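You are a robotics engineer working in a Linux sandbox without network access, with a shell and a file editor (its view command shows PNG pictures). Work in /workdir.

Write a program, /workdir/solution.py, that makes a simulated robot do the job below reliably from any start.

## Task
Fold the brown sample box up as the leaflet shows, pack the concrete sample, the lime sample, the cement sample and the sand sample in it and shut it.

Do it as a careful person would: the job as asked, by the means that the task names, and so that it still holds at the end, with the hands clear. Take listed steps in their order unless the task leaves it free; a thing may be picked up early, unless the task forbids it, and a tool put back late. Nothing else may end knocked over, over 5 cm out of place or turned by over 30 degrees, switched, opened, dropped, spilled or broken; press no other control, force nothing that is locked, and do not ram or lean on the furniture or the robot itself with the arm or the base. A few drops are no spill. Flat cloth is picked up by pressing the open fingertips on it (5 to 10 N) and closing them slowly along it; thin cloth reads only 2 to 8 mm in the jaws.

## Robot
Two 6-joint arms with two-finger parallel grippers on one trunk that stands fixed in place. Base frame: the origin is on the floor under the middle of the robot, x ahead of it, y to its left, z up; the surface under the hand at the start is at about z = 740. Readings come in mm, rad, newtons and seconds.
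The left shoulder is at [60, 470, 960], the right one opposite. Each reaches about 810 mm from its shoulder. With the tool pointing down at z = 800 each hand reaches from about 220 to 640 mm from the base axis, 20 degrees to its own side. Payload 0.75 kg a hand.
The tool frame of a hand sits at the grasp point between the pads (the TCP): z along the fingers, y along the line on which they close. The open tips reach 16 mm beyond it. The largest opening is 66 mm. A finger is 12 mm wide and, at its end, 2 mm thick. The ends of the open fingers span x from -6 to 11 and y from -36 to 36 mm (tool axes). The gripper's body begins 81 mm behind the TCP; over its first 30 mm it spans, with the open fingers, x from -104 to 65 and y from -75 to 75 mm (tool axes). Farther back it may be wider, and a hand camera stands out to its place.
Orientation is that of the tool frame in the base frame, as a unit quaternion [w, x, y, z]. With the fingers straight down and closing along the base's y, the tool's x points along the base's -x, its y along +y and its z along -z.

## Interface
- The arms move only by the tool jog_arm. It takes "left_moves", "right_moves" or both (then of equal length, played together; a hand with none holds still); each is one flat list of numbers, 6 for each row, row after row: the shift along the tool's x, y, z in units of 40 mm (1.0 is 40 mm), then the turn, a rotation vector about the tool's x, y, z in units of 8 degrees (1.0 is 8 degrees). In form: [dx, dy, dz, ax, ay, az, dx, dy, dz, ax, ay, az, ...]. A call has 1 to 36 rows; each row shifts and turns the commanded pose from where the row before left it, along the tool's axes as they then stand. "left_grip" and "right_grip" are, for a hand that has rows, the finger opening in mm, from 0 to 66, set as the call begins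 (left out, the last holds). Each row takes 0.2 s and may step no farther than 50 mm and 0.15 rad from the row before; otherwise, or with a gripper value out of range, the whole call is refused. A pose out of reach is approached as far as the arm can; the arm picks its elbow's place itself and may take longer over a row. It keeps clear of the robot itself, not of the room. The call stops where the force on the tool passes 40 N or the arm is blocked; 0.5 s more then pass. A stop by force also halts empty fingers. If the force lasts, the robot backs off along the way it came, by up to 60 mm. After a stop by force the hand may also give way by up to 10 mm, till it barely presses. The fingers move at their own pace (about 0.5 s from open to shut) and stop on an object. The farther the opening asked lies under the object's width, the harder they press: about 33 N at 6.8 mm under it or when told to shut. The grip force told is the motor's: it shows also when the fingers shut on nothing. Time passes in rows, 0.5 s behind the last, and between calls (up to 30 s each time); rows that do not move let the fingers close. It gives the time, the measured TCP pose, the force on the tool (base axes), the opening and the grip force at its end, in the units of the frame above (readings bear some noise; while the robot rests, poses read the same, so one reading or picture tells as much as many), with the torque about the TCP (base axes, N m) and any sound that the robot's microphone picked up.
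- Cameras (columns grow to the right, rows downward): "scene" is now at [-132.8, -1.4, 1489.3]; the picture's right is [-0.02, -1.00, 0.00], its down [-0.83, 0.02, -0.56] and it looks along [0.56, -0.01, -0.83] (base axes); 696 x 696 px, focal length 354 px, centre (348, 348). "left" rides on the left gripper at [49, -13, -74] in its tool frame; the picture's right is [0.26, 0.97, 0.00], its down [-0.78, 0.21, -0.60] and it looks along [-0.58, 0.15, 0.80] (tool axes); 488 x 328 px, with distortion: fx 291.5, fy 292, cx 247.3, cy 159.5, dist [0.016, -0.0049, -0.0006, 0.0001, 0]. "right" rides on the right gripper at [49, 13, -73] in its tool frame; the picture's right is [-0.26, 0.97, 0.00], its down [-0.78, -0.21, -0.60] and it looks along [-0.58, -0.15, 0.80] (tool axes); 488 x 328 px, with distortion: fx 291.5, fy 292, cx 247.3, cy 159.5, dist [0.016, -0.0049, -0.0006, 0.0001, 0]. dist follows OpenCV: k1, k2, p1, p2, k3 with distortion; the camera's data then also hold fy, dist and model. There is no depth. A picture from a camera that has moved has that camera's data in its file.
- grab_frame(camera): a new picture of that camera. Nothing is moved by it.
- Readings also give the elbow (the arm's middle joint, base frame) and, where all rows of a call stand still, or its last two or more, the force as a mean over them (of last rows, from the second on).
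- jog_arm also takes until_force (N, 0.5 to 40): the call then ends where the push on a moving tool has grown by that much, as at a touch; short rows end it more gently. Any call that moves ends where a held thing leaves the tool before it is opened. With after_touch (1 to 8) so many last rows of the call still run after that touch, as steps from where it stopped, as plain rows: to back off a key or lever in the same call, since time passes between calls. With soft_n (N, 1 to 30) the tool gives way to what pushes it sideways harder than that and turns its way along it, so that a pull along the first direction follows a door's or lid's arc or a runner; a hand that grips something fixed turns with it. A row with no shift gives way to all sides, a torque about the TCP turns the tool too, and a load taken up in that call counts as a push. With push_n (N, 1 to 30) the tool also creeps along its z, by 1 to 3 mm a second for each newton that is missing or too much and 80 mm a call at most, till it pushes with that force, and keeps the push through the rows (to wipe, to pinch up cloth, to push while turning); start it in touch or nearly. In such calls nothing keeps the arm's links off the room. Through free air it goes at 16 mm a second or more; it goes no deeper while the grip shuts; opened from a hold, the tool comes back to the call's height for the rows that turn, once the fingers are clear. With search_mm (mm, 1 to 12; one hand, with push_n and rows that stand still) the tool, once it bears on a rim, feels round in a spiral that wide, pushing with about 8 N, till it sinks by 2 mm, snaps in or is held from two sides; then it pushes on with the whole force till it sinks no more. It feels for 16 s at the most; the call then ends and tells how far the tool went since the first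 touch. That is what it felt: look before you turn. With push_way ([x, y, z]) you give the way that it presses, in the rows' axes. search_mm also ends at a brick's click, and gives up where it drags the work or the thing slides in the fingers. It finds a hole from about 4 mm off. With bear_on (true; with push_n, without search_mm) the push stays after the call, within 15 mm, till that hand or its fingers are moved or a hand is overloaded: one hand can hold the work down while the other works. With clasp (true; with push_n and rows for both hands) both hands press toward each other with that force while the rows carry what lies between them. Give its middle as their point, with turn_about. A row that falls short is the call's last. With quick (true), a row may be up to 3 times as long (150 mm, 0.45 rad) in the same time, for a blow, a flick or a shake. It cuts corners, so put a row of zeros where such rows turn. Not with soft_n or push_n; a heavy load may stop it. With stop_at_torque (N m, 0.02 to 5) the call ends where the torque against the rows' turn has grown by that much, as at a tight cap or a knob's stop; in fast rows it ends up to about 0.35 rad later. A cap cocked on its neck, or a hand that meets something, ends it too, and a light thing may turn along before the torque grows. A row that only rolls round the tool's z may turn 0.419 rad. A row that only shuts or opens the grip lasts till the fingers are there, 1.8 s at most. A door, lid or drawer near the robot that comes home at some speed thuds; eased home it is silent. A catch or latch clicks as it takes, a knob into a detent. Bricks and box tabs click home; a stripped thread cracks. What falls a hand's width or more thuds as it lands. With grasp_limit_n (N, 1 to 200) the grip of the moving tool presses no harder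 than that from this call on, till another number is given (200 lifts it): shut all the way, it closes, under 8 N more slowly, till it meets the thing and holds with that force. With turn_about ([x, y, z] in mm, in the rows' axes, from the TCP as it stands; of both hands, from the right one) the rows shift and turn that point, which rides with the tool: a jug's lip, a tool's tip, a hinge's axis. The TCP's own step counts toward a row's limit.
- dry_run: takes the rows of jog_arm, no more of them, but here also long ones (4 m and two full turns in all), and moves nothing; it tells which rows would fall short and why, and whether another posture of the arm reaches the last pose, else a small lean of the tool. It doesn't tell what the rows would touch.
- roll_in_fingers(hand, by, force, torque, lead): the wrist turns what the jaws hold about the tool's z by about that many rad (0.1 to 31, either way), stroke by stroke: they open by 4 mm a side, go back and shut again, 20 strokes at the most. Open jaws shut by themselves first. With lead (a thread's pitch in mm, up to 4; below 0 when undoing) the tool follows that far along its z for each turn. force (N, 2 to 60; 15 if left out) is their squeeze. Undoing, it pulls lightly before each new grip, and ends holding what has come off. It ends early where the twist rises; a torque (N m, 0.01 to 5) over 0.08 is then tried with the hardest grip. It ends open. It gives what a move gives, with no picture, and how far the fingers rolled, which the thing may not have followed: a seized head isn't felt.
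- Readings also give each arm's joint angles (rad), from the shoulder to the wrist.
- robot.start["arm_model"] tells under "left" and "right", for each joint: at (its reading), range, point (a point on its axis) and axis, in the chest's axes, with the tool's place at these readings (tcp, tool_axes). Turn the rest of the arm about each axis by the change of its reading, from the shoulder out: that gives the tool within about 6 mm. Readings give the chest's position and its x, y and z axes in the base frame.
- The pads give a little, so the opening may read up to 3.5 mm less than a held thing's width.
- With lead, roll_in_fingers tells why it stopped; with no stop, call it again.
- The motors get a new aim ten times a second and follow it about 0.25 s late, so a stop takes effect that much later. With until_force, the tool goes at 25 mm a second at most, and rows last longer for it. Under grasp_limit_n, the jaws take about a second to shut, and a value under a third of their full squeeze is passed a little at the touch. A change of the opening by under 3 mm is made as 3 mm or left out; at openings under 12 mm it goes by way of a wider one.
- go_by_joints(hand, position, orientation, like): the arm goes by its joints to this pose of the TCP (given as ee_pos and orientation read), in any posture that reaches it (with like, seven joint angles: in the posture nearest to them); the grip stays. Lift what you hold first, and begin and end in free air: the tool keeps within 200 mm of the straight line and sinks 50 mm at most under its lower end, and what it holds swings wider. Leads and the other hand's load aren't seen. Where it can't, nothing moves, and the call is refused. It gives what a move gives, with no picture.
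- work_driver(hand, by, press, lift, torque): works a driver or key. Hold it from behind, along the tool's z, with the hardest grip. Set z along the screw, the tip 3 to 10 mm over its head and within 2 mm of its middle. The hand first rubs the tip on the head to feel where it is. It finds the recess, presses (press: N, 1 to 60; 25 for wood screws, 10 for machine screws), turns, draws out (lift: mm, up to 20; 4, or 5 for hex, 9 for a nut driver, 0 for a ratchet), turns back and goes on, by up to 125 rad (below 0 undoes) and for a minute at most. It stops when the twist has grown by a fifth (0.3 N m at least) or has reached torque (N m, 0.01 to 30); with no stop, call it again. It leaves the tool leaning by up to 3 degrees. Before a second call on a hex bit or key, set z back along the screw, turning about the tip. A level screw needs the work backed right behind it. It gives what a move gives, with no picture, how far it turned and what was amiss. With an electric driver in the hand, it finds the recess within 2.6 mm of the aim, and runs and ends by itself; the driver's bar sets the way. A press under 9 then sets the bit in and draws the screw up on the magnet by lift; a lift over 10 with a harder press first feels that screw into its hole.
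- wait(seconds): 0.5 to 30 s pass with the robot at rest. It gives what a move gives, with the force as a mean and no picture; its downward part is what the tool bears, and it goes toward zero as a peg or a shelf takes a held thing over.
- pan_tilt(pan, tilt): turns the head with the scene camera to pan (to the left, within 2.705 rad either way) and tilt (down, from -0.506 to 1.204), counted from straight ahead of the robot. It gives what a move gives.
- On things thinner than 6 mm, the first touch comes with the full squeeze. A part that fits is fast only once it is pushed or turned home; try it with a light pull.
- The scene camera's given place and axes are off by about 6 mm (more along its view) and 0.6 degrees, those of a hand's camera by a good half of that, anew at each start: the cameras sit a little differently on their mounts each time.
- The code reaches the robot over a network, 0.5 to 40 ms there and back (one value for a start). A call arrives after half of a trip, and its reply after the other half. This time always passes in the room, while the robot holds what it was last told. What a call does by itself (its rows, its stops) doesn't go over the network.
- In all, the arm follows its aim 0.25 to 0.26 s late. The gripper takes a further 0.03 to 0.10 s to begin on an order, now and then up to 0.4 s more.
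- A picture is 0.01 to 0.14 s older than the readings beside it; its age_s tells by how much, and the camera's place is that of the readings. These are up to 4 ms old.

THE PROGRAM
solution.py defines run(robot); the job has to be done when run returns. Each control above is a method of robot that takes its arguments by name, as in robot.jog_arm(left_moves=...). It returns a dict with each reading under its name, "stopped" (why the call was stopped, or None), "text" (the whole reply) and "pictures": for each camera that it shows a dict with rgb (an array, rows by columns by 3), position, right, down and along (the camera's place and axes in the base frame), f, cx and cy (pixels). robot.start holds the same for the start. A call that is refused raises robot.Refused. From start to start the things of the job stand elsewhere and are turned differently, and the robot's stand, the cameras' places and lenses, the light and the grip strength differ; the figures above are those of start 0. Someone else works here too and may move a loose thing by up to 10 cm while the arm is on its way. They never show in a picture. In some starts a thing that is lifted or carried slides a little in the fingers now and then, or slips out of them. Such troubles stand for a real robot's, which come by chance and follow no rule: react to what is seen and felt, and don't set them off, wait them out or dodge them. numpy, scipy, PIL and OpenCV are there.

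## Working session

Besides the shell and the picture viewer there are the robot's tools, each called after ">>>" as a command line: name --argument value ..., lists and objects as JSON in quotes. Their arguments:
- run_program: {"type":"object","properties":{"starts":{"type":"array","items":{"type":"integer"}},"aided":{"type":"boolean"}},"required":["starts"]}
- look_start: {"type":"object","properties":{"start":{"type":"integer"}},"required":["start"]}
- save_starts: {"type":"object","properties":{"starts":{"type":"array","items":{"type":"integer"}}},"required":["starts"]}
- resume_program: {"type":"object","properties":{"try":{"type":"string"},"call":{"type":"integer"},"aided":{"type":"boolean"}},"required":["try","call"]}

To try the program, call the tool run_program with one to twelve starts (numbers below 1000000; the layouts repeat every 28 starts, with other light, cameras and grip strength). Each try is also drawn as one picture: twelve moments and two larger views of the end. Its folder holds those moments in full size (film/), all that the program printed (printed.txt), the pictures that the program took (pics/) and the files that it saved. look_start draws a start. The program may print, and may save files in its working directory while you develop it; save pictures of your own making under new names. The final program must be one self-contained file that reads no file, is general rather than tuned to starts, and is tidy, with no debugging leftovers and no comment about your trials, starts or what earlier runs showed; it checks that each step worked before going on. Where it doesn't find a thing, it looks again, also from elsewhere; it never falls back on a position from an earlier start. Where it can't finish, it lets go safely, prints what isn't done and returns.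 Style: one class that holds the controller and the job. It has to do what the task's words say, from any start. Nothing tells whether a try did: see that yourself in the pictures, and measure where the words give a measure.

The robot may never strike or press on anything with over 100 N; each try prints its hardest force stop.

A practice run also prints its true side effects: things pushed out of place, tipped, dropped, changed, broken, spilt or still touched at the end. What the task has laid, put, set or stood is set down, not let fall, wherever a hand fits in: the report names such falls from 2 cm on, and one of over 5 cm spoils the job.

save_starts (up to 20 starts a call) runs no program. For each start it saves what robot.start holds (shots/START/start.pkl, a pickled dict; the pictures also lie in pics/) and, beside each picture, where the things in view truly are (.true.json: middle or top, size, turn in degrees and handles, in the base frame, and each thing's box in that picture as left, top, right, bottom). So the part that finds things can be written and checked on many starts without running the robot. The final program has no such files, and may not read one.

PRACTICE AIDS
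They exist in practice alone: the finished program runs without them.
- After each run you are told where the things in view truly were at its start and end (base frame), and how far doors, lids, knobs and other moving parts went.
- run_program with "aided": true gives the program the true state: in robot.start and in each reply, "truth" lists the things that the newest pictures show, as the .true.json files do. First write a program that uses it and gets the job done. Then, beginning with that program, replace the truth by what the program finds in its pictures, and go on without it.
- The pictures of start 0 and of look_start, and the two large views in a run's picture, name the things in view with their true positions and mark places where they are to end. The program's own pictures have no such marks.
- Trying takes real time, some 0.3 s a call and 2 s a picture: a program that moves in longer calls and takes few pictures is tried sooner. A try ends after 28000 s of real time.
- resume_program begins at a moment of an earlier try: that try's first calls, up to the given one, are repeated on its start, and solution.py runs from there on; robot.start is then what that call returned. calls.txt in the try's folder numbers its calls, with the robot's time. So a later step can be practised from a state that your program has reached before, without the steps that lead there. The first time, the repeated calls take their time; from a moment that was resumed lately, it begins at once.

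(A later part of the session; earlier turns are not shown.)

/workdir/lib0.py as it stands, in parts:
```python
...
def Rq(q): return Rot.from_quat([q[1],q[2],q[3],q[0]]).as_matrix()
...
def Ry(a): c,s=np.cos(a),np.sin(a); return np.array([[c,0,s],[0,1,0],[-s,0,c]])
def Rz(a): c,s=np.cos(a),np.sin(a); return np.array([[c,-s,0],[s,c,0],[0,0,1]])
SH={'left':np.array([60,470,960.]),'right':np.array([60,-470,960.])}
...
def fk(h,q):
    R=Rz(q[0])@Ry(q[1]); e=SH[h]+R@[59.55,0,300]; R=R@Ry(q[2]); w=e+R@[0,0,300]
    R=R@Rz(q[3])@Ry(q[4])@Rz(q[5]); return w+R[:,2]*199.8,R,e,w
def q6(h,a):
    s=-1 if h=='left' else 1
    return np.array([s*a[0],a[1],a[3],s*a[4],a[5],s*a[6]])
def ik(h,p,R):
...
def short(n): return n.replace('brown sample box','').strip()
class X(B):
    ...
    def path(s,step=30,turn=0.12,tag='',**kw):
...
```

>>> run_program --starts '[0,17,21]' --aided true

```text
start 0: the program ran to its end; ended at 158 s after 156 calls; force stops 0; side effects: none; picture: runs/007_start0/film.png
truly, at the start (base frame, mm): brown sample box middle [389.0, -81.0, 741.0], turned -6.0 degrees; concrete sample middle [363.0, -315.0, 754.0], turned 24.0 degrees; brown sample box inside top [390.0, -79.0, 743.0], turned -6.0 degrees; lime sample middle [431.0, 248.0, 756.0], turned 72.0 degrees; cement sample middle [579.0, -413.0, 756.0], turned -174.0 degrees; sand sample middle [308.0, 218.0, 756.0], turned -118.0 degrees; brown sample box back wall middle [399.0, 12.0, 741.0], turned to -0.0 degrees (shut 90.0, open 0.0); brown sample box lid middle [407.0, 100.0, 741.0], turned to 0.0 degrees (shut 90.0, open 0.0); brown sample box left back ear middle [286.0, 23.0, 741.0], turned to 0.0 degrees (shut 90.0, open 0.0); brown sample box left lid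 wing middle [305.0, 113.0, 741.0], turned to 0.0 degrees (shut 90.0, open 0.0); brown sample box inner wall middle [375.0, -223.0, 741.0], turned to 0.0 degrees (shut 90.0, open 0.0); brown sample box wall top middle [378.0, -198.0, 741.0], turned to -0.0 degrees (shut 90.0, open 0.0); brown sample box front wall middle [380.0, -174.0, 741.0], turned to -0.0 degrees (shut 90.0, open 0.0); brown sample box left front ear middle [268.0, -164.0, 741.0], turned to -0.0 degrees (shut 90.0, open 0.0); brown sample box left side middle [277.0, -70.0, 741.0], turned to 0.0 degrees (shut 90.0, open 0.0); brown sample box lid flap middle [416.0, 183.0, 741.0], turned to 0.0 degrees (shut 90.0, open 0.0)
truly, at the end (base frame, mm): brown sample box middle [389.0, -81.0, 741.0], turned -6.0 degrees; concrete sample middle [363.0, -315.0, 754.0], turned 24.0 degrees; brown sample box inside top [390.0, -79.0, 743.0], turned -6.0 degrees; lime sample middle [431.0, 248.0, 756.0], turned 72.0 degrees; cement sample middle [579.0, -413.0, 756.0], turned -174.0 degrees; sand sample middle [308.0, 218.0, 756.0], turned -118.0 degrees; brown sample box back wall middle [399.0, 12.0, 741.0], turned to -0.0 degrees (shut 90.0, open 0.0); brown sample box left back ear middle [286.0, 23.0, 741.0], turned to 0.0 degrees (shut 90.0, open 0.0); brown sample box left side middle [277.0, -70.0, 741.0], turned to 0.0 degrees (shut 90.0, open 0.0); brown sample box lid middle [407.0, 100.0, 741.0], turned to 0.0 degrees (shut 90.0, open 0.0); brown sample box left lid wing middle [305.0, 113.0, 741.0], turned to 0.0 degrees (shut 90.0, open 0.0); brown sample box lid flap middle [416.0, 183.0, 741.0], turned to 0.0 degrees (shut 90.0, open 0.0); brown sample box right back ear middle [511.0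, 0.0, 741.0], turned to 0.0 degrees (shut 90.0, open 0.0); brown sample box front wall middle [380.0, -174.0, 741.0], turned to -0.0 degrees (shut 90.0, open 0.0); brown sample box right side middle [502.0, -92.0, 741.0], turned to 0.0 degrees (shut 90.0, open 0.0); brown sample box right lid wing middle [510.0, 92.0, 741.0], turned to 0.0 degrees (shut 90.0, open 0.0)
truly, parts that move: brown sample box back wall turns from 90 (shut) to 0 (open) degrees: -0 at the start, -0 to -0 on the way, -0 at the end; brown sample box lid turns from 90 (shut) to 0 (open) degrees: 0 at the start, 0 to 0 on the way, 0 at the end; brown sample box left back ear turns from 90 (shut) to 0 (open) degrees: 0 at the start, 0 to 0 on the way, 0 at the end; brown sample box left lid wing turns from 90 (shut) to 0 (open) degrees: 0 at the start, 0 to 0 on the way, 0 at the end; brown sample box inner wall turns from 90 (shut) to 0 (open) degrees: 0 at the start, 0 to 0 on the way, 0 at the end; brown sample box wall top turns from 90 (shut) to 0 (open) degrees: -0 at the start, -0 to -0 on the way, -0 at the end; brown sample box front wall turns from 90 (shut) to 0 (open) degrees: -0 at the start, -0 to -0 on the way, -0 at the end; brown sample box left front ear turns from 90 (shut) to 0 (open) degrees: -0 at the start, -0 to -0 on the way, -0 at the end
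pic left box[389.0, -81.0, 741.0] -6.0 t0 
pic left box[389.0, -81.0, 741.0] -6.0 t0 
pic left box[389.0, -81.0, 741.0] -6.0 t0 
pic left box[389.0, -81.0, 741.0] -6.0 t0 
pic left box[389.0, -81.0, 741.0] -6.0 t0 
pic left box[389.0, -81.0, 741.0] -6.0 t0 
pic left box[389.0, -81.0, 741.0] -6.0 t0 
pic left box[389.0, -81.0, 741.0] -6.0 t0 
pic left box[389.0, -81.0, 741.0] -6.0 t0 
pic left box[389.0, -81.0, 741.0] -6.0 t0 
pic left box[389.0, -81.0, 741.0] -6.0 t0 
pic left box[389.0, -81.0, 741.0] -6.0 t0 
pic left box[389.0, -81.0, 741.0] -6.0 t0 
pic left box[389.0, -81.0, 741.0] -6.0 t0 
pic right box[389.0, -81.0, 741.0] -6.0 t0 
pic right box[389.0, -81.0, 741.0] -6.0 t0 
pic right box[389.0, -81.0, 741.0] -6.0 t0 
pic right box[389.0, -81.0, 741.0] -6.0 t0 
pic right box[389.0, -81.0, 741.0] -6.0 t0 
pic right box[389.0, -81.0, 741.0] -6.0 t0 
pic right box[389.0, -81.0, 741.0] -6.0 t0 
pic right box[389.0, -81.0, 741.0] -6.0 t0 
pic right box[389.0, -81.0, 741.0] -6.0 t0 
pic right box[389.0, -81.0, 741.0] -6.0 t0 
pic right box[389.0, -81.0, 741.0] -6.0 t0 
pic right box[389.0, -81.0, 741.0] -6.0 t0 
pic right box[389.0, -81.0, 741.0] -6.0 t0 
pic right box[389.0, -81.0, 741.0] -6.0 t0 
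pic scene box[389.0, -81.0, 741.0] -6.0 t0

start 17: the program ran to its end; ended at 159 s after 156 calls; force stops 0; side effects: none; picture: runs/007_start17/film.png
truly, at the start (base frame, mm): brown sample box middle [391.0, 48.0, 741.0], turned 176.0 degrees; concrete sample middle [378.0, -331.0, 754.0], turned 176.0 degrees; brown sample box inside top [391.0, 46.0, 743.0], turned 176.0 degrees; lime sample middle [557.0, 234.0, 756.0], turned 34.0 degrees; cement sample middle [508.0, -288.0, 756.0], turned -67.0 degrees; sand sample middle [570.0, 377.0, 756.0], turned -175.0 degrees; brown sample box lid middle [377.0, -133.0, 741.0], turned to 0.0 degrees (shut 90.0, open 0.0); brown sample box lid flap middle [371.0, -216.0, 741.0], turned to 0.0 degrees (shut 90.0, open 0.0); brown sample box wall top middle [400.0, 166.0, 741.0], turned to -0.0 degrees (shut 90.0, open 0.0); brown sample box inner wall middle [402.0, 190.0, 741.0], turned to 0.0 degrees (shut 90.0, open 0.0); brown sample box front wall middle [398.0, 141.0, 741.0], turned to -0.0 degrees (shut 90.0, open 0.0); brown sample box left lid wing middle [480.0, -143.0, 741.0], turned to 0.0 degrees (shut 90.0, open 0.0); brown sample box right front ear middle [285.0, 152.0, 741.0], turned to -0.0 degrees (shut 90.0, open 0.0); brown sample box right lid wing middle [274.0, -128.0, 741.0], turned to 0.0 degrees (shut 90.0, open 0.0); brown sample box back wall middle [384.0, -45.0, 741.0], turned to -0.0 degrees (shut 90.0, open 0.0); brown sample box left front ear middle [511.0, 135.0, 741.0], turned to -0.0 degrees (shut 90.0, open 0.0)
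truly, at the end (base frame, mm): brown sample box middle [391.0, 48.0, 741.0], turned 176.0 degrees; concrete sample middle [378.0, -331.0, 754.0], turned 176.0 degrees; brown sample box inside top [391.0, 46.0, 743.0], turned 176.0 degrees; cement sample middle [508.0, -288.0, 756.0], turned -67.0 degrees; sand sample middle [570.0, 377.0, 756.0], turned -175.0 degrees; brown sample box right back ear middle [271.0, -36.0, 741.0], turned to 0.0 degrees (shut 90.0, open 0.0); brown sample box right side middle [278.0, 57.0, 741.0], turned to 0.0 degrees (shut 90.0, open 0.0); brown sample box right lid wing middle [274.0, -128.0, 741.0], turned to 0.0 degrees (shut 90.0, open 0.0); brown sample box back wall middle [384.0, -45.0, 741.0], turned to -0.0 degrees (shut 90.0, open 0.0); brown sample box right front ear middle [285.0, 152.0, 741.0], turned to -0.0 degrees (shut 90.0, open 0.0); brown sample box lid middle [377.0, -133.0, 741.0], turned to 0.0 degrees (shut 90.0, open 0.0); brown sample box front wall middle [398.0, 141.0, 741.0], turned to -0.0 degrees (shut 90.0, open 0.0); brown sample box wall top middle [400.0, 166.0, 741.0], turned to -0.0 degrees (shut 90.0, open 0.0); brown sample box inner wall middle [402.0, 190.0, 741.0], turned to 0.0 degrees (shut 90.0, open 0.0); brown sample box lid flap middle [371.0, -216.0, 741.0], turned to 0.0 degrees (shut 90.0, open 0.0); brown sample box left back ear middle [496.0, -53.0, 741.0], turned to 0.0 degrees (shut 90.0, open 0.0)
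truly, parts that move: brown sample box lid turns from 90 (shut) to 0 (open) degrees: 0 at the start, 0 to 0 on the way, 0 at the end; brown sample box lid flap turns from 90 (shut) to 0 (open) degrees: 0 at the start, 0 to 0 on the way, 0 at the end; brown sample box wall top turns from 90 (shut) to 0 (open) degrees: -0 at the start, -0 to -0 on the way, -0 at the end; brown sample box inner wall turns from 90 (shut) to 0 (open) degrees: 0 at the start, 0 to 0 on the way, 0 at the end; brown sample box front wall turns from 90 (shut) to 0 (open) degrees: -0 at the start, -0 to -0 on the way, -0 at the end; brown sample box left lid wing turns from 90 (shut) to 0 (open) degrees: 0 at the start, 0 to 0 on the way, 0 at the end; brown sample box right front ear turns from 90 (shut) to 0 (open) degrees: -0 at the start, -0 to -0 on the way, -0 at the end; brown sample box right lid wing turns from 90 (shut) to 0 (open) degrees: 0 at the start, 0 to 0 on the way, 0 at the end
pic left box[391.0, 48.0, 741.0] 176.0 t0 
pic left box[391.0, 48.0, 741.0] 176.0 t0 
pic left box[391.0, 48.0, 741.0] 176.0 t0 
pic left box[391.0, 48.0, 741.0] 176.0 t0 
pic left box[391.0, 48.0, 741.0] 176.0 t0 
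pic left box[391.0, 48.0, 741.0] 176.0 t0 
pic left box[391.0, 48.0, 741.0] 176.0 t0 
pic left box[391.0, 48.0, 741.0] 176.0 t0 
pic left box[391.0, 48.0, 741.0] 176.0 t0 
pic left box[391.0, 48.0, 741.0] 176.0 t0 
pic left box[391.0, 48.0, 741.0] 176.0 t0 
pic left box[391.0, 48.0, 741.0] 176.0 t0 
pic left box[391.0, 48.0, 741.0] 176.0 t0 
pic left box[391.0, 48.0, 741.0] 176.0 t0 
pic right box[391.0, 48.0, 741.0] 176.0 t0 
pic right box[391.0, 48.0, 741.0] 176.0 t0 
pic right box[391.0, 48.0, 741.0] 176.0 t0 
pic right box[391.0, 48.0, 741.0] 176.0 t0 
pic right box[391.0, 48.0, 741.0] 176.0 t0 
pic right box[391.0, 48.0, 741.0] 176.0 t0 
pic right box[391.0, 48.0, 741.0] 176.0 t0 
pic right box[391.0, 48.0, 741.0] 176.0 t0 
pic right box[391.0, 48.0, 741.0] 176.0 t0 
pic right box[391.0, 48.0, 741.0] 176.0 t0 
pic right box[391.0, 48.0, 741.0] 176.0 t0 
pic right box[391.0, 48.0, 741.0] 176.0 t0 
pic right box[391.0, 48.0, 741.0] 176.0 t0 
pic right box[391.0, 48.0, 741.0] 176.0 t0 
pic scene box[391.0, 48.0, 741.0] 176.0 t0

start 21: the program ran to its end; ended at 170 s after 156 calls; force stops 0; side effects: none; picture: runs/007_start21/film.png
truly, at the start (base frame, mm): brown sample box middle [486.0, -38.0, 741.0], turned 5.0 degrees; concrete sample middle [332.0, -233.0, 754.0], turned 55.0 degrees; brown sample box inside top [486.0, -36.0, 743.0], turned 5.0 degrees; lime sample middle [437.0, 333.0, 756.0], turned 59.0 degrees; cement sample middle [469.0, -311.0, 756.0], turned -119.0 degrees; sand sample middle [445.0, 489.0, 756.0], turned 105.0 degrees; brown sample box left front ear middle [382.0, -142.0, 741.0], turned to -0.0 degrees (shut 90.0, open 0.0); brown sample box left side middle [373.0, -47.0, 741.0], turned to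 0.0 degrees (shut 90.0, open 0.0); brown sample box left lid wing middle [367.0, 137.0, 741.0], turned to 0.0 degrees (shut 90.0, open 0.0); brown sample box lid flap middle [463.0, 226.0, 741.0], turned to 0.0 degrees (shut 90.0, open 0.0); brown sample box lid middle [470.0, 143.0, 741.0], turned to 0.0 degrees (shut 90.0, open 0.0); brown sample box left back ear middle [366.0, 45.0, 741.0], turned to 0.0 degrees (shut 90.0, open 0.0); brown sample box front wall middle [494.0, -130.0, 741.0], turned to -0.0 degrees (shut 90.0, open 0.0); brown sample box wall top middle [496.0, -155.0, 741.0], turned to -0.0 degrees (shut 90.0, open 0.0); brown sample box inner wall middle [499.0, -180.0, 741.0], turned to 0.0 degrees (shut 90.0, open 0.0); brown sample box back wall middle [478.0, 55.0, 741.0], turned to -0.0 degrees (shut 90.0, open 0.0)
truly, at the end (base frame, mm): brown sample box middle [486.0, -38.0, 741.0], turned 5.0 degrees; concrete sample middle [332.0, -233.0, 754.0], turned 55.0 degrees; brown sample box inside top [486.0, -36.0, 743.0], turned 5.0 degrees; lime sample middle [437.0, 333.0, 756.0], turned 59.0 degrees; sand sample middle [445.0, 489.0, 756.0], turned 105.0 degrees; brown sample box right lid wing middle [573.0, 155.0, 741.0], turned to 0.0 degrees (shut 90.0, open 0.0); brown sample box lid flap middle [463.0, 226.0, 741.0], turned to 0.0 degrees (shut 90.0, open 0.0); brown sample box lid middle [470.0, 143.0, 741.0], turned to 0.0 degrees (shut 90.0, open 0.0); leaflet middle [808.0, 107.0, 873.0], turned -92.0 degrees; brown sample box right back ear middle [591.0, 65.0, 741.0], turned to 0.0 degrees (shut 90.0, open 0.0); brown sample box back wall middle [478.0, 55.0, 741.0], turned to -0.0 degrees (shut 90.0, open 0.0); brown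 sample box left lid wing middle [367.0, 137.0, 741.0], turned to 0.0 degrees (shut 90.0, open 0.0); brown sample box left side middle [373.0, -47.0, 741.0], turned to 0.0 degrees (shut 90.0, open 0.0); brown sample box left back ear middle [366.0, 45.0, 741.0], turned to 0.0 degrees (shut 90.0, open 0.0); brown sample box right side middle [599.0, -28.0, 741.0], turned to 0.0 degrees (shut 90.0, open 0.0); brown sample box right front ear middle [607.0, -123.0, 741.0], turned to -0.0 degrees (shut 90.0, open 0.0)
truly, parts that move: brown sample box left front ear turns from 90 (shut) to 0 (open) degrees: -0 at the start, -0 to -0 on the way, -0 at the end; brown sample box left side turns from 90 (shut) to 0 (open) degrees: 0 at the start, 0 to 0 on the way, 0 at the end; brown sample box left lid wing turns from 90 (shut) to 0 (open) degrees: 0 at the start, 0 to 0 on the way, 0 at the end; brown sample box lid flap turns from 90 (shut) to 0 (open) degrees: 0 at the start, 0 to 0 on the way, 0 at the end; brown sample box lid turns from 90 (shut) to 0 (open) degrees: 0 at the start, 0 to 0 on the way, 0 at the end; brown sample box left back ear turns from 90 (shut) to 0 (open) degrees: 0 at the start, 0 to 0 on the way, 0 at the end; brown sample box front wall turns from 90 (shut) to 0 (open) degrees: -0 at the start, -0 to -0 on the way, -0 at the end; brown sample box wall top turns from 90 (shut) to 0 (open) degrees: -0 at the start, -0 to -0 on the way, -0 at the end
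pic left box[486.0, -38.0, 741.0] 5.0 t0 
pic left box[486.0, -38.0, 741.0] 5.0 t0 
pic left box[486.0, -38.0, 741.0] 5.0 t0 
pic left box[486.0, -38.0, 741.0] 5.0 t0 
pic left box[486.0, -38.0, 741.0] 5.0 t0 
pic left box[486.0, -38.0, 741.0] 5.0 t0 
pic left box[486.0, -38.0, 741.0] 5.0 t0 
pic left box[486.0, -38.0, 741.0] 5.0 t0 
pic left box[486.0, -38.0, 741.0] 5.0 t0 
pic left box[486.0, -38.0, 741.0] 5.0 t0 
pic left box[486.0, -38.0, 741.0] 5.0 t0 
pic left box[486.0, -38.0, 741.0] 5.0 t0 
pic left box[486.0, -38.0, 741.0] 5.0 t0 
pic left box[486.0, -38.0, 741.0] 5.0 t0 
pic right box[486.0, -38.0, 741.0] 5.0 t0 
pic right box[486.0, -38.0, 741.0] 5.0 t0 
pic right box[486.0, -38.0, 741.0] 5.0 t0 
pic right box[486.0, -38.0, 741.0] 5.0 t0 
pic right box[486.0, -38.0, 741.0] 5.0 t0 
pic right box[486.0, -38.0, 741.0] 5.0 t0 
pic right box[486.0, -38.0, 741.0] 5.0 t0 
pic right box[486.0, -38.0, 741.0] 5.0 t0 
pic right box[486.0, -38.0, 741.0] 5.0 t0 
pic right box[486.0, -38.0, 741.0] 5.0 t0 
pic right box[486.0, -38.0, 741.0] 5.0 t0 
pic right box[486.0, -38.0, 741.0] 5.0 t0 
pic right box[486.0, -38.0, 741.0] 5.0 t0 
pic right box[486.0, -38.0, 741.0] 5.0 t0 
pic scene box[486.0, -38.0, 741.0] 5.0 t0
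```

```bash
cd /workdir; ls -la --time-style=full-iso runs/*/film.png
```

```text
-rw-r--r-- 1 agent agent 626484 1970-01-01 00:00:00.000000000 +0000 runs/003_start0/film.png
-rw-r--r-- 1 agent agent 760480 1970-01-01 00:00:00.000000000 +0000 runs/004_start0/film.png
-rw-r--r-- 1 agent agent 661787 1970-01-01 00:00:00.000000000 +0000 runs/005_start0/film.png
-rw-r--r-- 1 agent agent 715548 1970-01-01 00:00:00.000000000 +0000 runs/006_start0/film.png
-rw-r--r-- 1 agent agent 896037 1970-01-01 00:00:00.000000000 +0000 runs/007_start0/film.png
-rw-r--r-- 1 agent agent 823189 1970-01-01 00:00:00.000000000 +0000 runs/007_start17/film.png
-rw-r--r-- 1 agent agent 762328 1970-01-01 00:00:00.000000000 +0000 runs/007_start21/film.png
```

```bash
cd /workdir && cat > tmp/id.py <<'E'
import sys; sys.path.insert(0,'/workdir')
from lib0 import *
def jac(h,q):
    p,R,e,w=fk(h,q); R0=Rz(q[0]);R2=R0@Ry(q[1]+q[2]);R3=R2@Rz(q[3])
    ax=[np.array([0,0,1.]),R0[:,1],R0[:,1],R2[:,2],R3[:,1],R[:,2]];pt=[SH[h],SH[h],e,w,w,w]
    return np.array([np.r_[np.cross(a,p-o)/1000,a] for a,o in zip(ax,pt)]).T
for s in (0,17,21):
    D=pickle.load(open(f'runs/007_start{s}/id.pkl','rb'))
    for h in SH:
        E=[];T=[];QC=[];QM=[]
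        for tag,cmd,r in D:
            qc=ik(h,*cmd[h]); qm=q6(h,r[h+'_joint angles']); 
            qi=ik(h,np.array(r[h+'_ee_pos']),Rq(r[h+'_orientation']))
            tau=-jac(h,qm).T@np.r_[r[h+'_contact_force'],r[h+'_ft_torque']]
            E.append(qc-qm);T.append(tau);QC.append(qc);QM.append(qi-qm)
            if s==0 and h=='left' and len(E)<45: print(tag,((qc-QC[max(0,len(QC)-2)])*1000).round(0),((qc-qm)*1000).round(0),tau.round(2))
        E=np.array(E);T=np.array(T);dq=np.diff(QC,axis=0,prepend=QC[:1])
        print(s,h,'kp',[np.polyfit(E[:,j],T[:,j],1).round(2).tolist() for j in range(6)], 'ikres',np.std(QM,0)*1000)
        for k in range(3):
            sl=slice(32*k+1,32*k+32)
            print('   dead+',np.array([np.median(E[sl,j][dq[sl,j]>[.015,.015,.015,.03,.03,.03][j]]) for j in range(6)])*1000,'dead-',np.array([np.median(E[sl,j][dq[sl,j]<-[.015,.015,.015,.03,.03,.03][j]]) for j in range(6)])*1000)
E
python3 tmp/id.py
```

```text
base [0. 0. 0. 0. 0. 0.] [  1. -13.   9.  -3.  -6.   3.] [-0.05 -0.48  1.84  0.04  1.05 -0.06]
rand [30. 30. 30. 80. 80. 80.] [-1. 10. 10. 22. -1. -8.] [-0.49  0.6   0.55  0.02  0.29  0.08]
rand [ -6.  -6.  -6. -16. -16. -16.] [ -5.   4.   4.  16.  -5. -13.] [-0.15  0.42  0.9   0.01  0.24 -0.  ]
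rand [ -6.  -6.  -6. -16. -16. -16.] [-4. -2. -2. 12. -5. -8.] [-0.07 -0.42  0.25  0.06  0.1   0.04]
rand [ -9.  -9.  -9. -24. -24. -24.] [ -4.  -8. -11.  11.  -1. -11.] [-0.05 -1.59 -0.66 -0.19 -0.05 -0.08]
rand [ -39.  -39.  -39. -104. -104. -104.] [ -3. -10. -12.  10.  -7. -11.] [ 0.03 -1.73 -1.19 -0.18 -0.38 -0.06]
wait [0. 0. 0. 0. 0. 0.] [ -3. -10. -10.  10.  -7. -11.] [ 0.08 -1.59 -0.82 -0.11 -0.18 -0.03]
rand [30. 30. 30. 80. 80. 80.] [ -1.  15.   1.  27.   3. -20.] [-0.12  1.03  1.11  0.15  0.48  0.05]
rand [  5.  11.   4. -47.  33.  16.] [ 4. 13.  1.  5.  4. -2.] [ 0.01  0.85  0.41 -0.    0.12 -0.02]
rand [-7.  8.  5. 11.  1. 20.] [ -3.  13.   3.  21.   5. -10.] [-0.19  0.84  1.07  0.11  0.51  0.03]
rand [-10.  -2.  -7.  22.   1. -11.] [ -4.  11.  -6.  23.  -1. -11.] [-0.15 -0.1  -1.2  -0.1  -0.45  0.03]
rand [-11.  -3.   0. -10.  45.  36.] [-1.  8. -3. 11.  6. -1.] [ 0.17 -0.22 -0.15  0.02  0.11 -0.  ]
rand [ -7. -26.  -2. -15.  -0.   8.] [ -5. -10.  -6.  12.   4.  -7.] [-0.46 -0.77  0.77 -0.13  0.89 -0.04]
rand [ 29. -15.  -5.  74.   0.  11.] [  0. -11. -11.  21.   1.  -9.] [ 0.01 -1.58 -1.01 -0.02 -0.11  0.06]
rand [ -7.  -3.   2.   4. -44. -25.] [ -4. -10.  -9.  13.  -8.  -7.] [-0.09 -1.73 -1.19 -0.06 -0.3   0.04]
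rand [ -1.  -0.  -1.   3.   1. -18.] [ -3. -10.  -9.  17.  -4. -16.] [ 0.04 -1.47 -0.6   0.02 -0.1   0.04]
rand [  8.  12.   4. -29.  26. -18.] [  0.   2.  -5.  14.   7. -15.] [ 0.16 -0.3  -0.43 -0.09 -0.03 -0.07]
rand [ 12. -12.  12.  -1. -45. -11.] [  1.  -9.   5.  15.  -6. -10.] [-0.26 -0.56  1.36  0.03  0.8  -0.01]
rand [  1.   4. -13. -40.   7. -17.] [ -1.  -5. -11.  19.   4. -18.] [-0.02 -0.91 -0.78 -0.15 -0.   -0.04]
rand [  3.  10. -22.   9.  44. -11.] [ -0.   5. -14.   9.   5.  -5.] [ 0.15 -0.71 -1.77 -0.11 -0.65  0.03]
rand [-11.  10.   3.  32. -12. -53.] [-4. 12. -8. 15. -8. -7.] [ 0.45 -0.33 -2.09  0.02 -1.24  0.07]
rand [ -1.  -6.  10.   7. -59.  -7.] [ -6.   6.   2.  22. -12. -18.] [ 0.15  0.68  1.03  0.05  0.24 -0.07]
rand [12.  9. -9. -0. 16. 17.] [ 1. 16. -9. 13.  2. -2.] [ 0.11  0.2  -0.5  -0.05 -0.2  -0.03]
rand [ 12.   3.  -1.  -9.  38. -17.] [  1.  12. -10.   7.  -0.  -9.] [ 0.08  0.03 -1.22 -0.16 -0.57 -0.05]
rand [ -2.   0. -12.  12. -23.  31.] [ -3.  13. -14.  12.  -5.  -4.] [ 0.16 -0.24 -1.48 -0.02 -0.92  0.04]
rand [ -2.   9.  16.  14. -32. -31.] [ -2.  15.   2.  19.  -6. -18.] [-0.16  1.14  1.24  0.02  0.27 -0.02]
rand [ 8. -2. -9.  5. -7. 31.] [ 1. 11. -7. 17. -6. -6.] [-0.04  0.17 -0.55  0.07 -0.54  0.1 ]
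rand [ -0.   0.  -7.  17. -37.  24.] [ -1.  11. -12.  20.  -7.  -6.] [-0.05 -0.24 -2.14 -0.06 -1.27  0.06]
rand [  0. -21.   0.  22.  92. -36.] [ -1.  -9. -10.  18.   4. -14.] [ 0.1  -1.64 -0.99  0.01  0.02  0.04]
rand [-17.   8.   0. -18. -13.  19.] [ -1.  -1. -10.   5.  -3.  -1.] [ 0.05 -0.87 -0.85 -0.11 -0.37 -0.04]
rand [ -5.   4.  -0. -30. -12. -34.] [ -5.   2. -10.  16.  -2. -21.] [-0.02 -0.67 -0.46 -0.15 -0.2  -0.07]
rand [  0. -15.   0.  49.  -2.  -2.] [ -5. -11.  -9.  20.  -3.  -9.] [-0.17 -1.99 -1.62 -0.1  -0.33  0.05]
base [-339.  237.  -80.  215.   71. -504.] [ 0. 11. -8.  8.  1. -5.] [-0.26 -0.57 -2.26  0.02 -1.04  0.09]
rand [30. 30. 30. 80. 80. 80.] [ 2. 12. 11. 13. -1.  2.] [0.09 1.07 0.71 0.11 0.24 0.06]
rand [ -6.  -6.  -6. -16. -16. -16.] [ -2.   6.   4.   2. -11.  -4.] [-0.2  -0.06 -0.27 -0.15 -0.31 -0.04]
rand [ -6.  -6.  -6. -16. -16. -16.] [-1.  0. -2. -0. -5. -4.] [-0.1  -0.59 -0.69 -0.08 -0.41 -0.04]
rand [ -9.  -9.  -9. -24. -24. -24.] [  0.  -9. -10.  -3.  -4.  -0.] [ 0.1  -1.32 -0.72 -0.06 -0.19 -0.06]
rand [ -39.  -39.  -39. -104. -104. -104.] [ -2. -13.  -7.  -6.  -9.   6.] [-0.01 -1.32 -0.47 -0.14 -0.08 -0.08]
wait [0. 0. 0. 0. 0. 0.] [ -2. -12.  -5.  -2.  -5.   4.] [-0.18 -1.71 -0.54 -0.14  0.01 -0.06]
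rand [30. 30. 30. 80. 80. 80.] [-2. 11.  9. 17.  3. -8.] [-0.05  0.94  0.96  0.1   0.44  0.07]
rand [  7.  -6.  -3.  15.  10. -42.] [ 3.  6.  4.  2.  4. -0.] [-0.17  0.38  0.61  0.03  0.44  0.08]
rand [ 11.  -8. -14. -32. -14.  59.] [  2.  -0. -11.  -2.  -3.   8.] [ 0.21 -1.14 -1.16 -0.04 -0.5  -0.05]
rand [-16.   2. -13.  -0.  32.  -9.] [ -2.   2. -12.   3.   8.   2.] [-0.05 -1.27 -1.78 -0.05 -0.56 -0.01]
rand [-8.  3.  9. 24. 52.  8.] [-1.  5. -1.  3.  5.  2.] [-0.14 -0.32 -0.48  0.03 -0.02  0.05]
0 left kp [[18.64, 0.04], [85.15, -0.5], [127.45, 0.22], [2.6, -0.06], [14.37, -0.11], [0.36, 0.01]] ikres [0.8  0.85 1.   2.61 1.35 2.83]
   dead+ [-0.57 12.88  1.99 20.52  3.66 -6.04] dead- [ -2.01  -9.86 -13.16  13.05  -7.14 -14.11]
   dead+ [ 0.13 11.74  9.01 11.45  4.83  6.18] dead- [ -1.58 -11.26  -8.9   -2.44  -4.5   -1.26]
   dead+ [ 0.99 10.52  4.05 16.56 -0.59 -9.51] dead- [ -1.45 -13.38 -10.95  14.19 -10.78 -14.61]
0 right kp [[22.4, -0.05], [77.47, 0.08], [131.19, -0.38], [1.49, 0.03], [17.79, -0.14], [2.36, 0.02]] ikres [0.77 0.79 1.02 2.57 1.31 2.67]
   dead+ [0.57 8.88 3.99 8.13 5.66 3.72] dead- [ -2.88 -14.62  -7.66  -2.34  -5.89  -0.66]
   dead+ [ 1.37  7.24  8.01 13.33  4.83 -1.51] dead- [ -2.13 -19.26  -3.4   -0.67  -6.5   -4.03]
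   dead+ [-0.19  3.98 11.05  4.62  2.41  6.74] dead- [ -3.14 -17.38  -3.95   4.75  -5.21  -8.47]
17 left kp [[11.54, 0.05], [76.26, -0.19], [119.29, -0.1], [2.95, -0.02], [20.3, -0.12], [1.43, -0.0]] ikres [0.77 0.75 0.98 2.49 1.3  2.55]
   dead+ [1.43 9.88 6.53 7.87 6.07 0.96] dead- [ -2.01 -13.8  -13.16  -0.4   -5.63  -4.11]
   dead+ [ 1.13  8.24  8.26  3.67  4.83 10.51] dead- [ -1.87 -15.76  -9.4  -11.44  -4.39  -2.89]
   dead+ [ 1.91  8.98  9.05 -0.94  3.86 13.  ] dead- [ -2.45 -14.88  -5.95  -3.27 -11.06   0.94]
17 right kp [[24.74, -0.07], [69.69, -0.06], [116.94, -0.34], [3.15, 0.01], [24.36, 0.02], [1.53, 0.01]] ikres [0.75 0.88 1.09 2.69 1.33 2.99]
   dead+ [-0.84  9.88  5.53 -2.49  3.07  1.77] dead- [ -3.88 -12.8   -5.66  -1.64 -10.24   1.72]
   dead+ [ 3.87  8.74  9.01 11.33  2.83 10.04] dead- [ -0.85 -17.76  -1.9   -0.05  -6.39  -6.41]
   dead+ [ 2.45  7.98 10.55 10.17  0.41 -0.76] dead- [  0.45 -19.88   8.05  -3.25 -11.25 -12.47]
21 left kp [[13.01, 0.04], [73.71, -0.1], [130.58, -0.05], [2.71, -0.03], [22.91, -0.03], [1.1, -0.0]] ikres [0.86 0.69 0.89 2.89 1.25 3.14]
   dead+ [-0.57  9.88  2.53  8.52  3.07 -5.26] dead- [ -1.01 -13.62  -8.16  -0.9   -5.64  -2.11]
   dead+ [ 0.63 10.24  7.01  0.67  4.83  6.18] dead- [ -1.87 -17.76  -5.4  -14.13  -6.5   -0.13]
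   dead+ [3.91 7.98 9.05 3.78 1.86 4.01] dead- [ -2.45 -15.38  -3.95  -7.31  -6.86   6.39]
21 right kp [[16.4, -0.04], [85.27, -0.1], [145.26, -0.18], [2.44, 0.05], [30.14, -0.03], [0.42, 0.01]] ikres [0.74 0.66 0.99 2.89 1.29 2.97]
   dead+ [ 1.16 10.88  3.99 -5.21  1.07  8.72] dead- [  0.12 -13.62 -11.16 -12.69  -7.89  10.34]
   dead+ [ 5.37 11.24  7.01  6.11  4.83 10.49] dead- [ -0.13 -12.26  -9.4   -7.67  -6.39   1.47]
   dead+ [ 1.45  6.52 12.55  1.46 -1.45  2.61] dead- [ -0.37 -16.38  -6.95  -6.22 -10.01  -4.83]
```

```bash
cd /workdir && cat > fit0.py <<'E'
from lib0 import *
import cv2
from scipy.optimize import least_squares
HALF=[(0,282),(71.7,282),(82.5,248),(87,248),(87,239),(123.5,227.3),(123.5,157.7),(113,139),(98,124),(87,120.7),(87,115),(92,115),(95,117.3),(124,117.3),(134,100),(134,68.2),(135.4,68.2),(135.4,-68.2),(134.5,-68.2),(134.5,-104),(123,-124),(95,-124),(93,-114.5),(88,-114.5),(88,-162.7),(70,-162.7),(69,-165),(36,-165),(35,-162.7),(0,-162.7)]
def outline(H=HALF): return np.array(H+[(-u,v) for u,v in H[-2:0:-1]])
def project(c,P,R=None,p=None):
    if R is None: R=np.column_stack([c['right'],c['down'],c['along']]);p=c['position']
    d=(P-p)@R; z=np.maximum(d[...,2],1); x=d[...,0]/z;y=d[...,1]/z
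    if 'dist' in c:
        k1,k2,p1,p2,k3=c['dist'];r=np.minimum(x*x+y*y,2);k=1+k1*r+k2*r*r+k3*r**3
        x,y=x*k+2*p1*x*y+p2*(r+2*x*x),y*k+p1*(r+2*y*y)+2*p2*x*y
    return np.stack([c['cx']+c['f']*x,c['cy']+c.get('fy',c['f'])*y],-1)
def samp(im,uv): 
    uv=uv.astype(np.float32); return cv2.remap(im,uv[...,0],uv[...,1],cv2.INTER_LINEAR,borderMode=cv2.BORDER_CONSTANT,borderValue=np.nan)
def fitcam(c,o,Rb,H=HALF):
    im=c['rgb'].astype(np.float32); L=im.mean(2); ch=cv2.GaussianBlur((im[...,0]-im[...,2])/(L+10),(0,0),.8)
    dark=cv2.erode((cv2.GaussianBlur(L,(0,0),1)<0.55*np.percentile(L,80)).astype(np.uint8),np.ones((5,5)))
    ch[cv2.dilate(dark,np.ones((13,13)))>0]=np.nan
    O=outline(H);P=[];N=[]
    for a,b in zip(O,np.roll(O,-1,0)):
        l=np.linalg.norm(b-a);n=int(l/3)
        if l<8: continue
        for t in (np.arange(n)+.5)/n: P.append(a+(b-a)*t);N.append([-(b-a)[1]/l,(b-a)[0]/l])
    P=np.array(P);N=np.array(N);W=lambda P,z=2.9:o+np.c_[P,np.zeros(len(P))+z]@Rb.T
    R0=Rot.from_matrix(np.column_stack([c['right'],c['down'],c['along']])).as_matrix();p0=c['position']
    piv=p0+R0[:,2]*90
    def cam(x): 
        D=Rot.from_rotvec(x[3:]/100).as_matrix(); return D@R0,piv+D@(p0-piv)+x[:3]
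    x=np.zeros(6)
    for rad in (45,30,20,12,6,4,3,3):
        R,p=cam(x); facing=((p-W(P))@Rb)[:,:2]; Z=np.where((facing*N).sum(1)>0,1.,2.9)
        a=project(c,W(P,Z),R,p); t=project(c,W(P+N@[[0,1],[-1,0]],Z),R,p)-a; n=t@np.array([[0,-1],[1,0]]); n/=np.linalg.norm(n,axis=1)[:,None]
        s=np.arange(-rad-2,rad+2.01,.5); pr=samp(ch,a[:,None]+n[:,None]*s[:,None]); g=np.nan_to_num(pr[:,:-8]-pr[:,8:]); g2=np.nan_to_num(pr[:,2:-6]-pr[:,6:-2])+g*.5
        k=g2.argmax(1); good=(g[np.arange(len(k)),k]>0.12)&(k>0)&(k<g.shape[1]-1)
        tgt=a+n*s[k+4][:,None]
        if good.sum()<15: return None
        f=lambda x:np.r_[((project(c,W(P,Z)[good],*cam(x))-tgt[good])*n[good]).sum(1),x*.1]
        r=least_squares(f,x,loss='cauchy',f_scale=max(rad/6,.6)); x=r.x
    return x,cam(x),good.sum(),np.median(np.abs(r.fun[:-6])),np.sqrt(np.diag(np.linalg.inv(r.jac.T@r.jac)))
E
cat > tmp/f1.py <<'E'
import sys; sys.path.insert(0,'/workdir')
from fit0 import *
S=4
U,V=np.meshgrid(np.arange(150,-150,-1/S),np.arange(295,-180,-1/S),indexing='ij')
res={};stack=[]
for s in (0,17,21):
    L=pickle.load(open(f'runs/007_start{s}/log.pkl','rb'))
    T={short(t['name']):t for l in L for t in l[2]['truth']}
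    a=np.array(T['lid flap']['pivot'])-T['inner wall']['pivot']; Rb=Rz(np.arctan2(-a[0],a[1])); o=np.array(T['']['centre'][:2]+[740])
    for h,last,r in L:
        c=r['pictures'][h]; z=fitcam(c,o,Rb)
        if z is None: print(s,h,'fail');continue
        x,(R,p),n,e,sd=z
        print(s,h,x[:3].round(1),np.degrees(x[3:]/100).round(1),n,round(e,2),sd.max().round(1))
        res.setdefault((s,h),[]).append((last,c,R,p,n,e,sd))
        if h!='scene' and e<.6 and n>80:
            im=c['rgb'].astype(np.float32); Lm=im.mean(2)
            dark=cv2.erode((Lm<0.55*np.percentile(Lm,80)).astype(np.uint8),np.ones((7,7))); im[cv2.dilate(dark,np.ones((15,15)))>0]=np.nan
            w=samp(im,project(c,o+np.stack([U,V,U*0+2.9],-1)@Rb.T,R,p)).mean(2); w/=np.nanmedian(w); stack.append(w.astype(np.float16))
pickle.dump(res,open('tmp/res.pkl','wb'))
st=np.array(stack); m=np.zeros(U.shape,np.float32)
import warnings; warnings.simplefilter('ignore')
for i in range(0,U.shape[0],100): m[i:i+100]=np.nanmedian(st[:,i:i+100].astype(np.float32),0)
m=np.clip((np.nan_to_num(m)-.6)*400,0,255).astype(np.uint8); m=cv2.cvtColor(m,cv2.COLOR_GRAY2BGR)
for u,v in outline(): cv2.circle(m,(int((295-v)*S),int((150-u)*S)),2,(0,0,255),-1)
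cv2.imwrite('tmp/m.png',m)
E
python3 tmp/f1.py | awk 'NR<=29 || NR%3==0'
```

```text
0 left [-187.8  102.2 -250.1] [-29.2 -98.7 -14.8] 184 0.85 3.0
0 left fail
0 left fail
0 left fail
0 left fail
0 left fail
0 left [ 0.4 -0.2  0. ] [-12.8  -0.   -4.8] 21 0.69 10.0
0 left [ 1.7 29.9 -0.1] [-23.7   0.2  -4.3] 25 0.47 9.8
0 left [ 1.8 -0.7  0.9] [-10.9  -0.6  -2.2] 20 0.84 10.1
0 left fail
0 left [  55.3  100.9 -105.6] [-13.5 -85.3  13.3] 20 0.49 6.8
0 left [ 0.9 -2.3 -0.5] [ -5.4 -43.5  24.8] 18 0.52 11.8
0 left [ 0.8 -1.   1. ] [-5.8 -1.7  0.3] 20 0.62 10.4
0 left [ 0.8 -1.   0.3] [-5.9 -1.5  0.2] 20 0.62 10.4
0 right fail
0 right [  -0.    -0.1 -198.5] [ 32.4 -42.4  -0.1] 21 0.75 10.0
0 right fail
0 right fail
0 right fail
0 right fail
0 right fail
0 right fail
0 right fail
0 right fail
0 right fail
0 right fail
0 right fail
0 right fail
0 scene [433.7 446.6  -0.4] [-33.8  32.1 -14.1] 45 0.27 16.1
17 left fail
17 left fail
17 left fail
17 left fail
17 left fail
17 right fail
17 right fail
17 right fail
17 right fail
17 right fail
21 left fail
21 left fail
21 left fail
21 left fail
21 left fail
21 right fail
21 right [   0.3    0.2 -161.4] [  7.2 -84.9  -1.5] 52 0.28 11.1
21 right fail
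21 right fail
21 scene [ 453.8   71.2 -689. ] [  0.6 -39.9  12. ] 21 0.22 63.6Traceback (most recent call last):
  File "/workdir/tmp/f1.py", line 23, in <module>
    for i in range(0,U.shape[0],100): m[i:i+100]=np.nanmedian(st[:,i:i+100].astype(np.float32),0)
                                                              ~~^^^^^^^^^^^
IndexError: too many indices for array: array is 1-dimensional, but 2 were indexed
```

View /workdir/tmp/m.png

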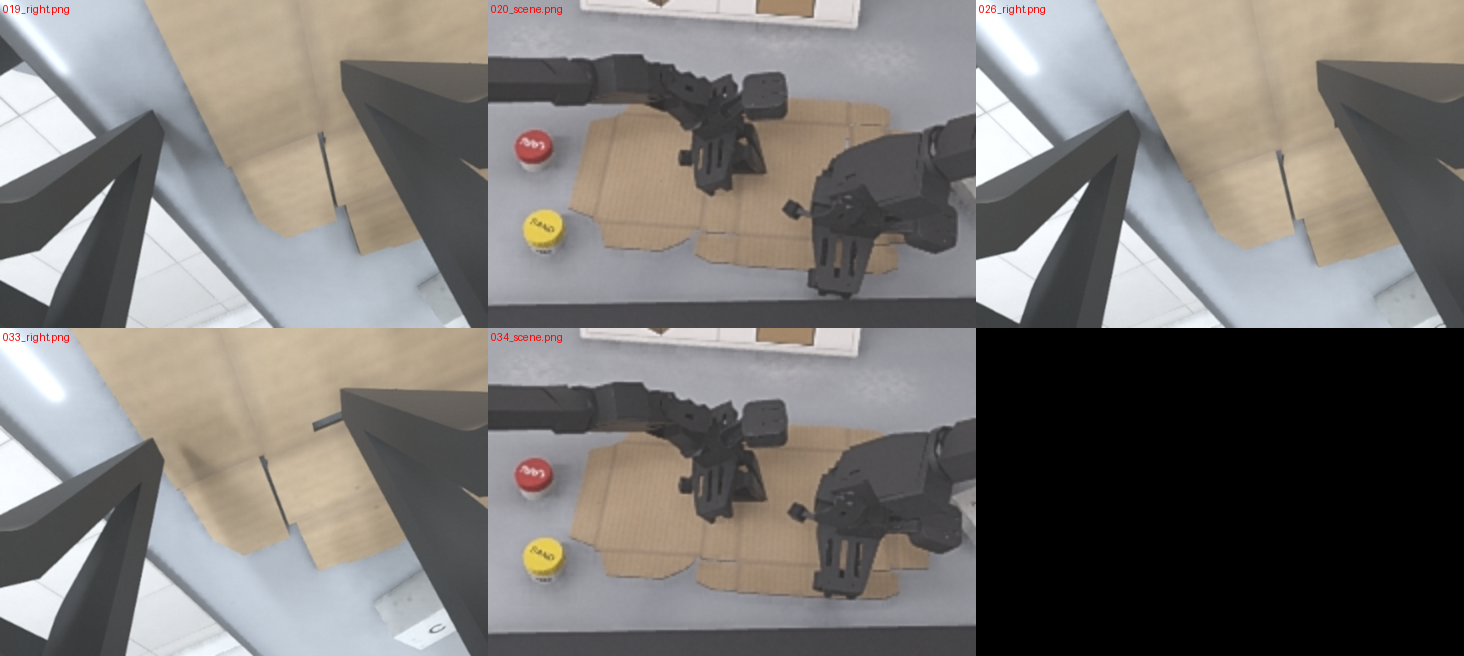

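```bash
cd /workdir && python3 - <<'E'
s=open('fit0.py').read()
s=s.replace("n/=np.linalg.norm(n,axis=1)[:,None]","n/=np.linalg.norm(n,axis=1)[:,None]; n*=np.sign((n*(project(c,W(P+N,Z),R,p)-a)).sum(1))[:,None]")
open('fit0.py','w').write(s)
E
python3 tmp/f1.py | awk 'NR<=29 || NR%3==0'
```

```text
0 left [-0.6  6.8  0.3] [ 1.   0.3 -1.1] 177 0.08 2.5
0 left [2.8 1.5 4.6] [3.3 0.4 0.6] 76 0.46 2.8
0 left [-37.4   3.5  -0.8] [  0.1 -22.   -1.2] 73 0.4 10.5
0 left [ 5.5  8.9 12.8] [-0.8  0.9 -0. ] 69 0.46 13.0
0 left [-0.4  0.5 -3. ] [ 2.2  0.2 -0.9] 88 0.07 6.8
0 left [-5.4 17.5 -2.7] [-1.3 -2.2 -3.2] 104 0.16 8.2
0 left [-1.3  1.7 -1.4] [ 2.9  0.1 -0.2] 114 0.03 2.1
0 left [ 0.1  0.9 -1.3] [3.1 0.7 0.1] 113 0.04 2.5
0 left [ 1.3  1.7 -1.6] [ 2.7  1.2 -0. ] 111 0.04 2.5
0 left [2.2 5.8 2.1] [ 1.4  0.9 -1.1] 102 0.25 3.2
0 left [2.4 3.7 2.9] [ 1.4  0.5 -1.2] 103 0.46 2.9
0 left [1.5 4.1 1.7] [ 1.7  0.5 -1.2] 110 0.43 2.8
0 left [10.9 -6.3  7.3] [ 3.1  2.9 -0.7] 113 0.05 6.0
0 left [ 9.8 -6.   7.5] [ 3.   2.7 -0.6] 112 0.04 6.0
0 right [-5.3  3.7  3.8] [ 0.   2.3 -3.2] 174 0.47 3.4
0 right [1.6 4.  9.1] [ 1.1  2.1 -2.8] 177 0.32 2.3
0 right [19.4 -9.6  4.4] [ 2.1  8.2 -1.4] 105 0.1 5.8
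0 right [  2.1 -10.4   2.2] [ 1.9  4.5 -3. ] 149 0.41 2.4
0 right fail
0 right fail
0 right [-12.8   3.8   3.9] [-2.3 -1.7 -4.4] 46 0.1 9.7
0 right [-2.3  8.9 19. ] [-3.7  2.1 -1.4] 54 0.43 13.7
0 right [-4.2 16.2 25.5] [-5.9  2.3 -1.5] 55 0.1 10.4
0 right [-1.6 -2.6  0.7] [-0.1 -0.8 -1.3] 19 0.04 11.5
0 right [-17.1   2.3 -10.7] [-1.  -3.3 -2.6] 64 0.4 10.2
0 right [-0.3 -2.3 25.8] [-1.1  4.8 -1.2] 45 0.04 17.9
0 right [-0.1 -0.8 31.8] [-2.1  5.3 -1.1] 48 0.14 18.1
0 right fail
0 scene [-12.8  -2.2 -12.9] [-0.4 -0.9 -0.2] 417 0.01 3.8
17 left [ 0.4 -6.8  4.5] [ 3.4 -1.4 -3.5] 104 0.04 8.0
17 left [14.6 14.6  2.1] [-6.   6.4 -2.7] 102 0.36 8.0
17 left [-15.   -4.9  -8.8] [ 5.2 -4.8 -4. ] 128 0.45 2.2
17 left [  9.   -1.6 -10.8] [ 0.5 -0.2 -0.2] 138 0.37 4.8
17 left [  0.5   0.2 -10.1] [ 1.  -3.7 -1.1] 26 0.25 10.1
17 right [ 6.2 -2.2 -0.8] [ 0.4  1.6 -0.4] 53 0.35 4.4
17 right [-3.7  4.6 -2.2] [0.8 8.9 0.4] 53 0.03 2.9
17 right [ 2.9  0.4 -3.4] [ 1.3  0.1 -0. ] 110 0.08 1.9
17 right [27.2  4.1  6.1] [-1.8 20.5  1.2] 45 0.06 11.6
17 right [-17.1   1.5  12. ] [ 1.7 -8.6 -0.2] 102 0.19 10.9
21 left [-7.2 -1.9  3.1] [-0.8 -1.2 -1.7] 181 0.47 3.6
21 left [-4.7  1.6  3.1] [-0.7  0.5 -1.9] 160 0.45 2.0
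21 left [-7.5 -2.1  2. ] [ 0.  -2.2 -1.6] 103 0.07 3.4
21 left [-3.9 -4.8  3.9] [ 0.8 -1.7 -2. ] 120 0.15 1.7
21 left [-6.8 -0.   3.3] [ 0.3 -5.6 -1.6] 60 0.08 5.6
21 right [ 4.6 -4.6  6. ] [ 1.8  1.3 -0.7] 128 0.44 5.6
21 right [1.2 2.3 2.5] [-1.1  0.1 -0. ] 171 0.29 2.4
21 right [-2.4 -2.3  0.7] [-0.1  1.7  0.9] 110 0.08 4.7
21 right [-4.2 -2.8 -3.3] [0.1 2.3 0. ] 106 0.03 3.5
21 scene [ -4.3  -1.2 -17.8] [ 0.  -1.5  0.4] 310 0.01 6.8
```

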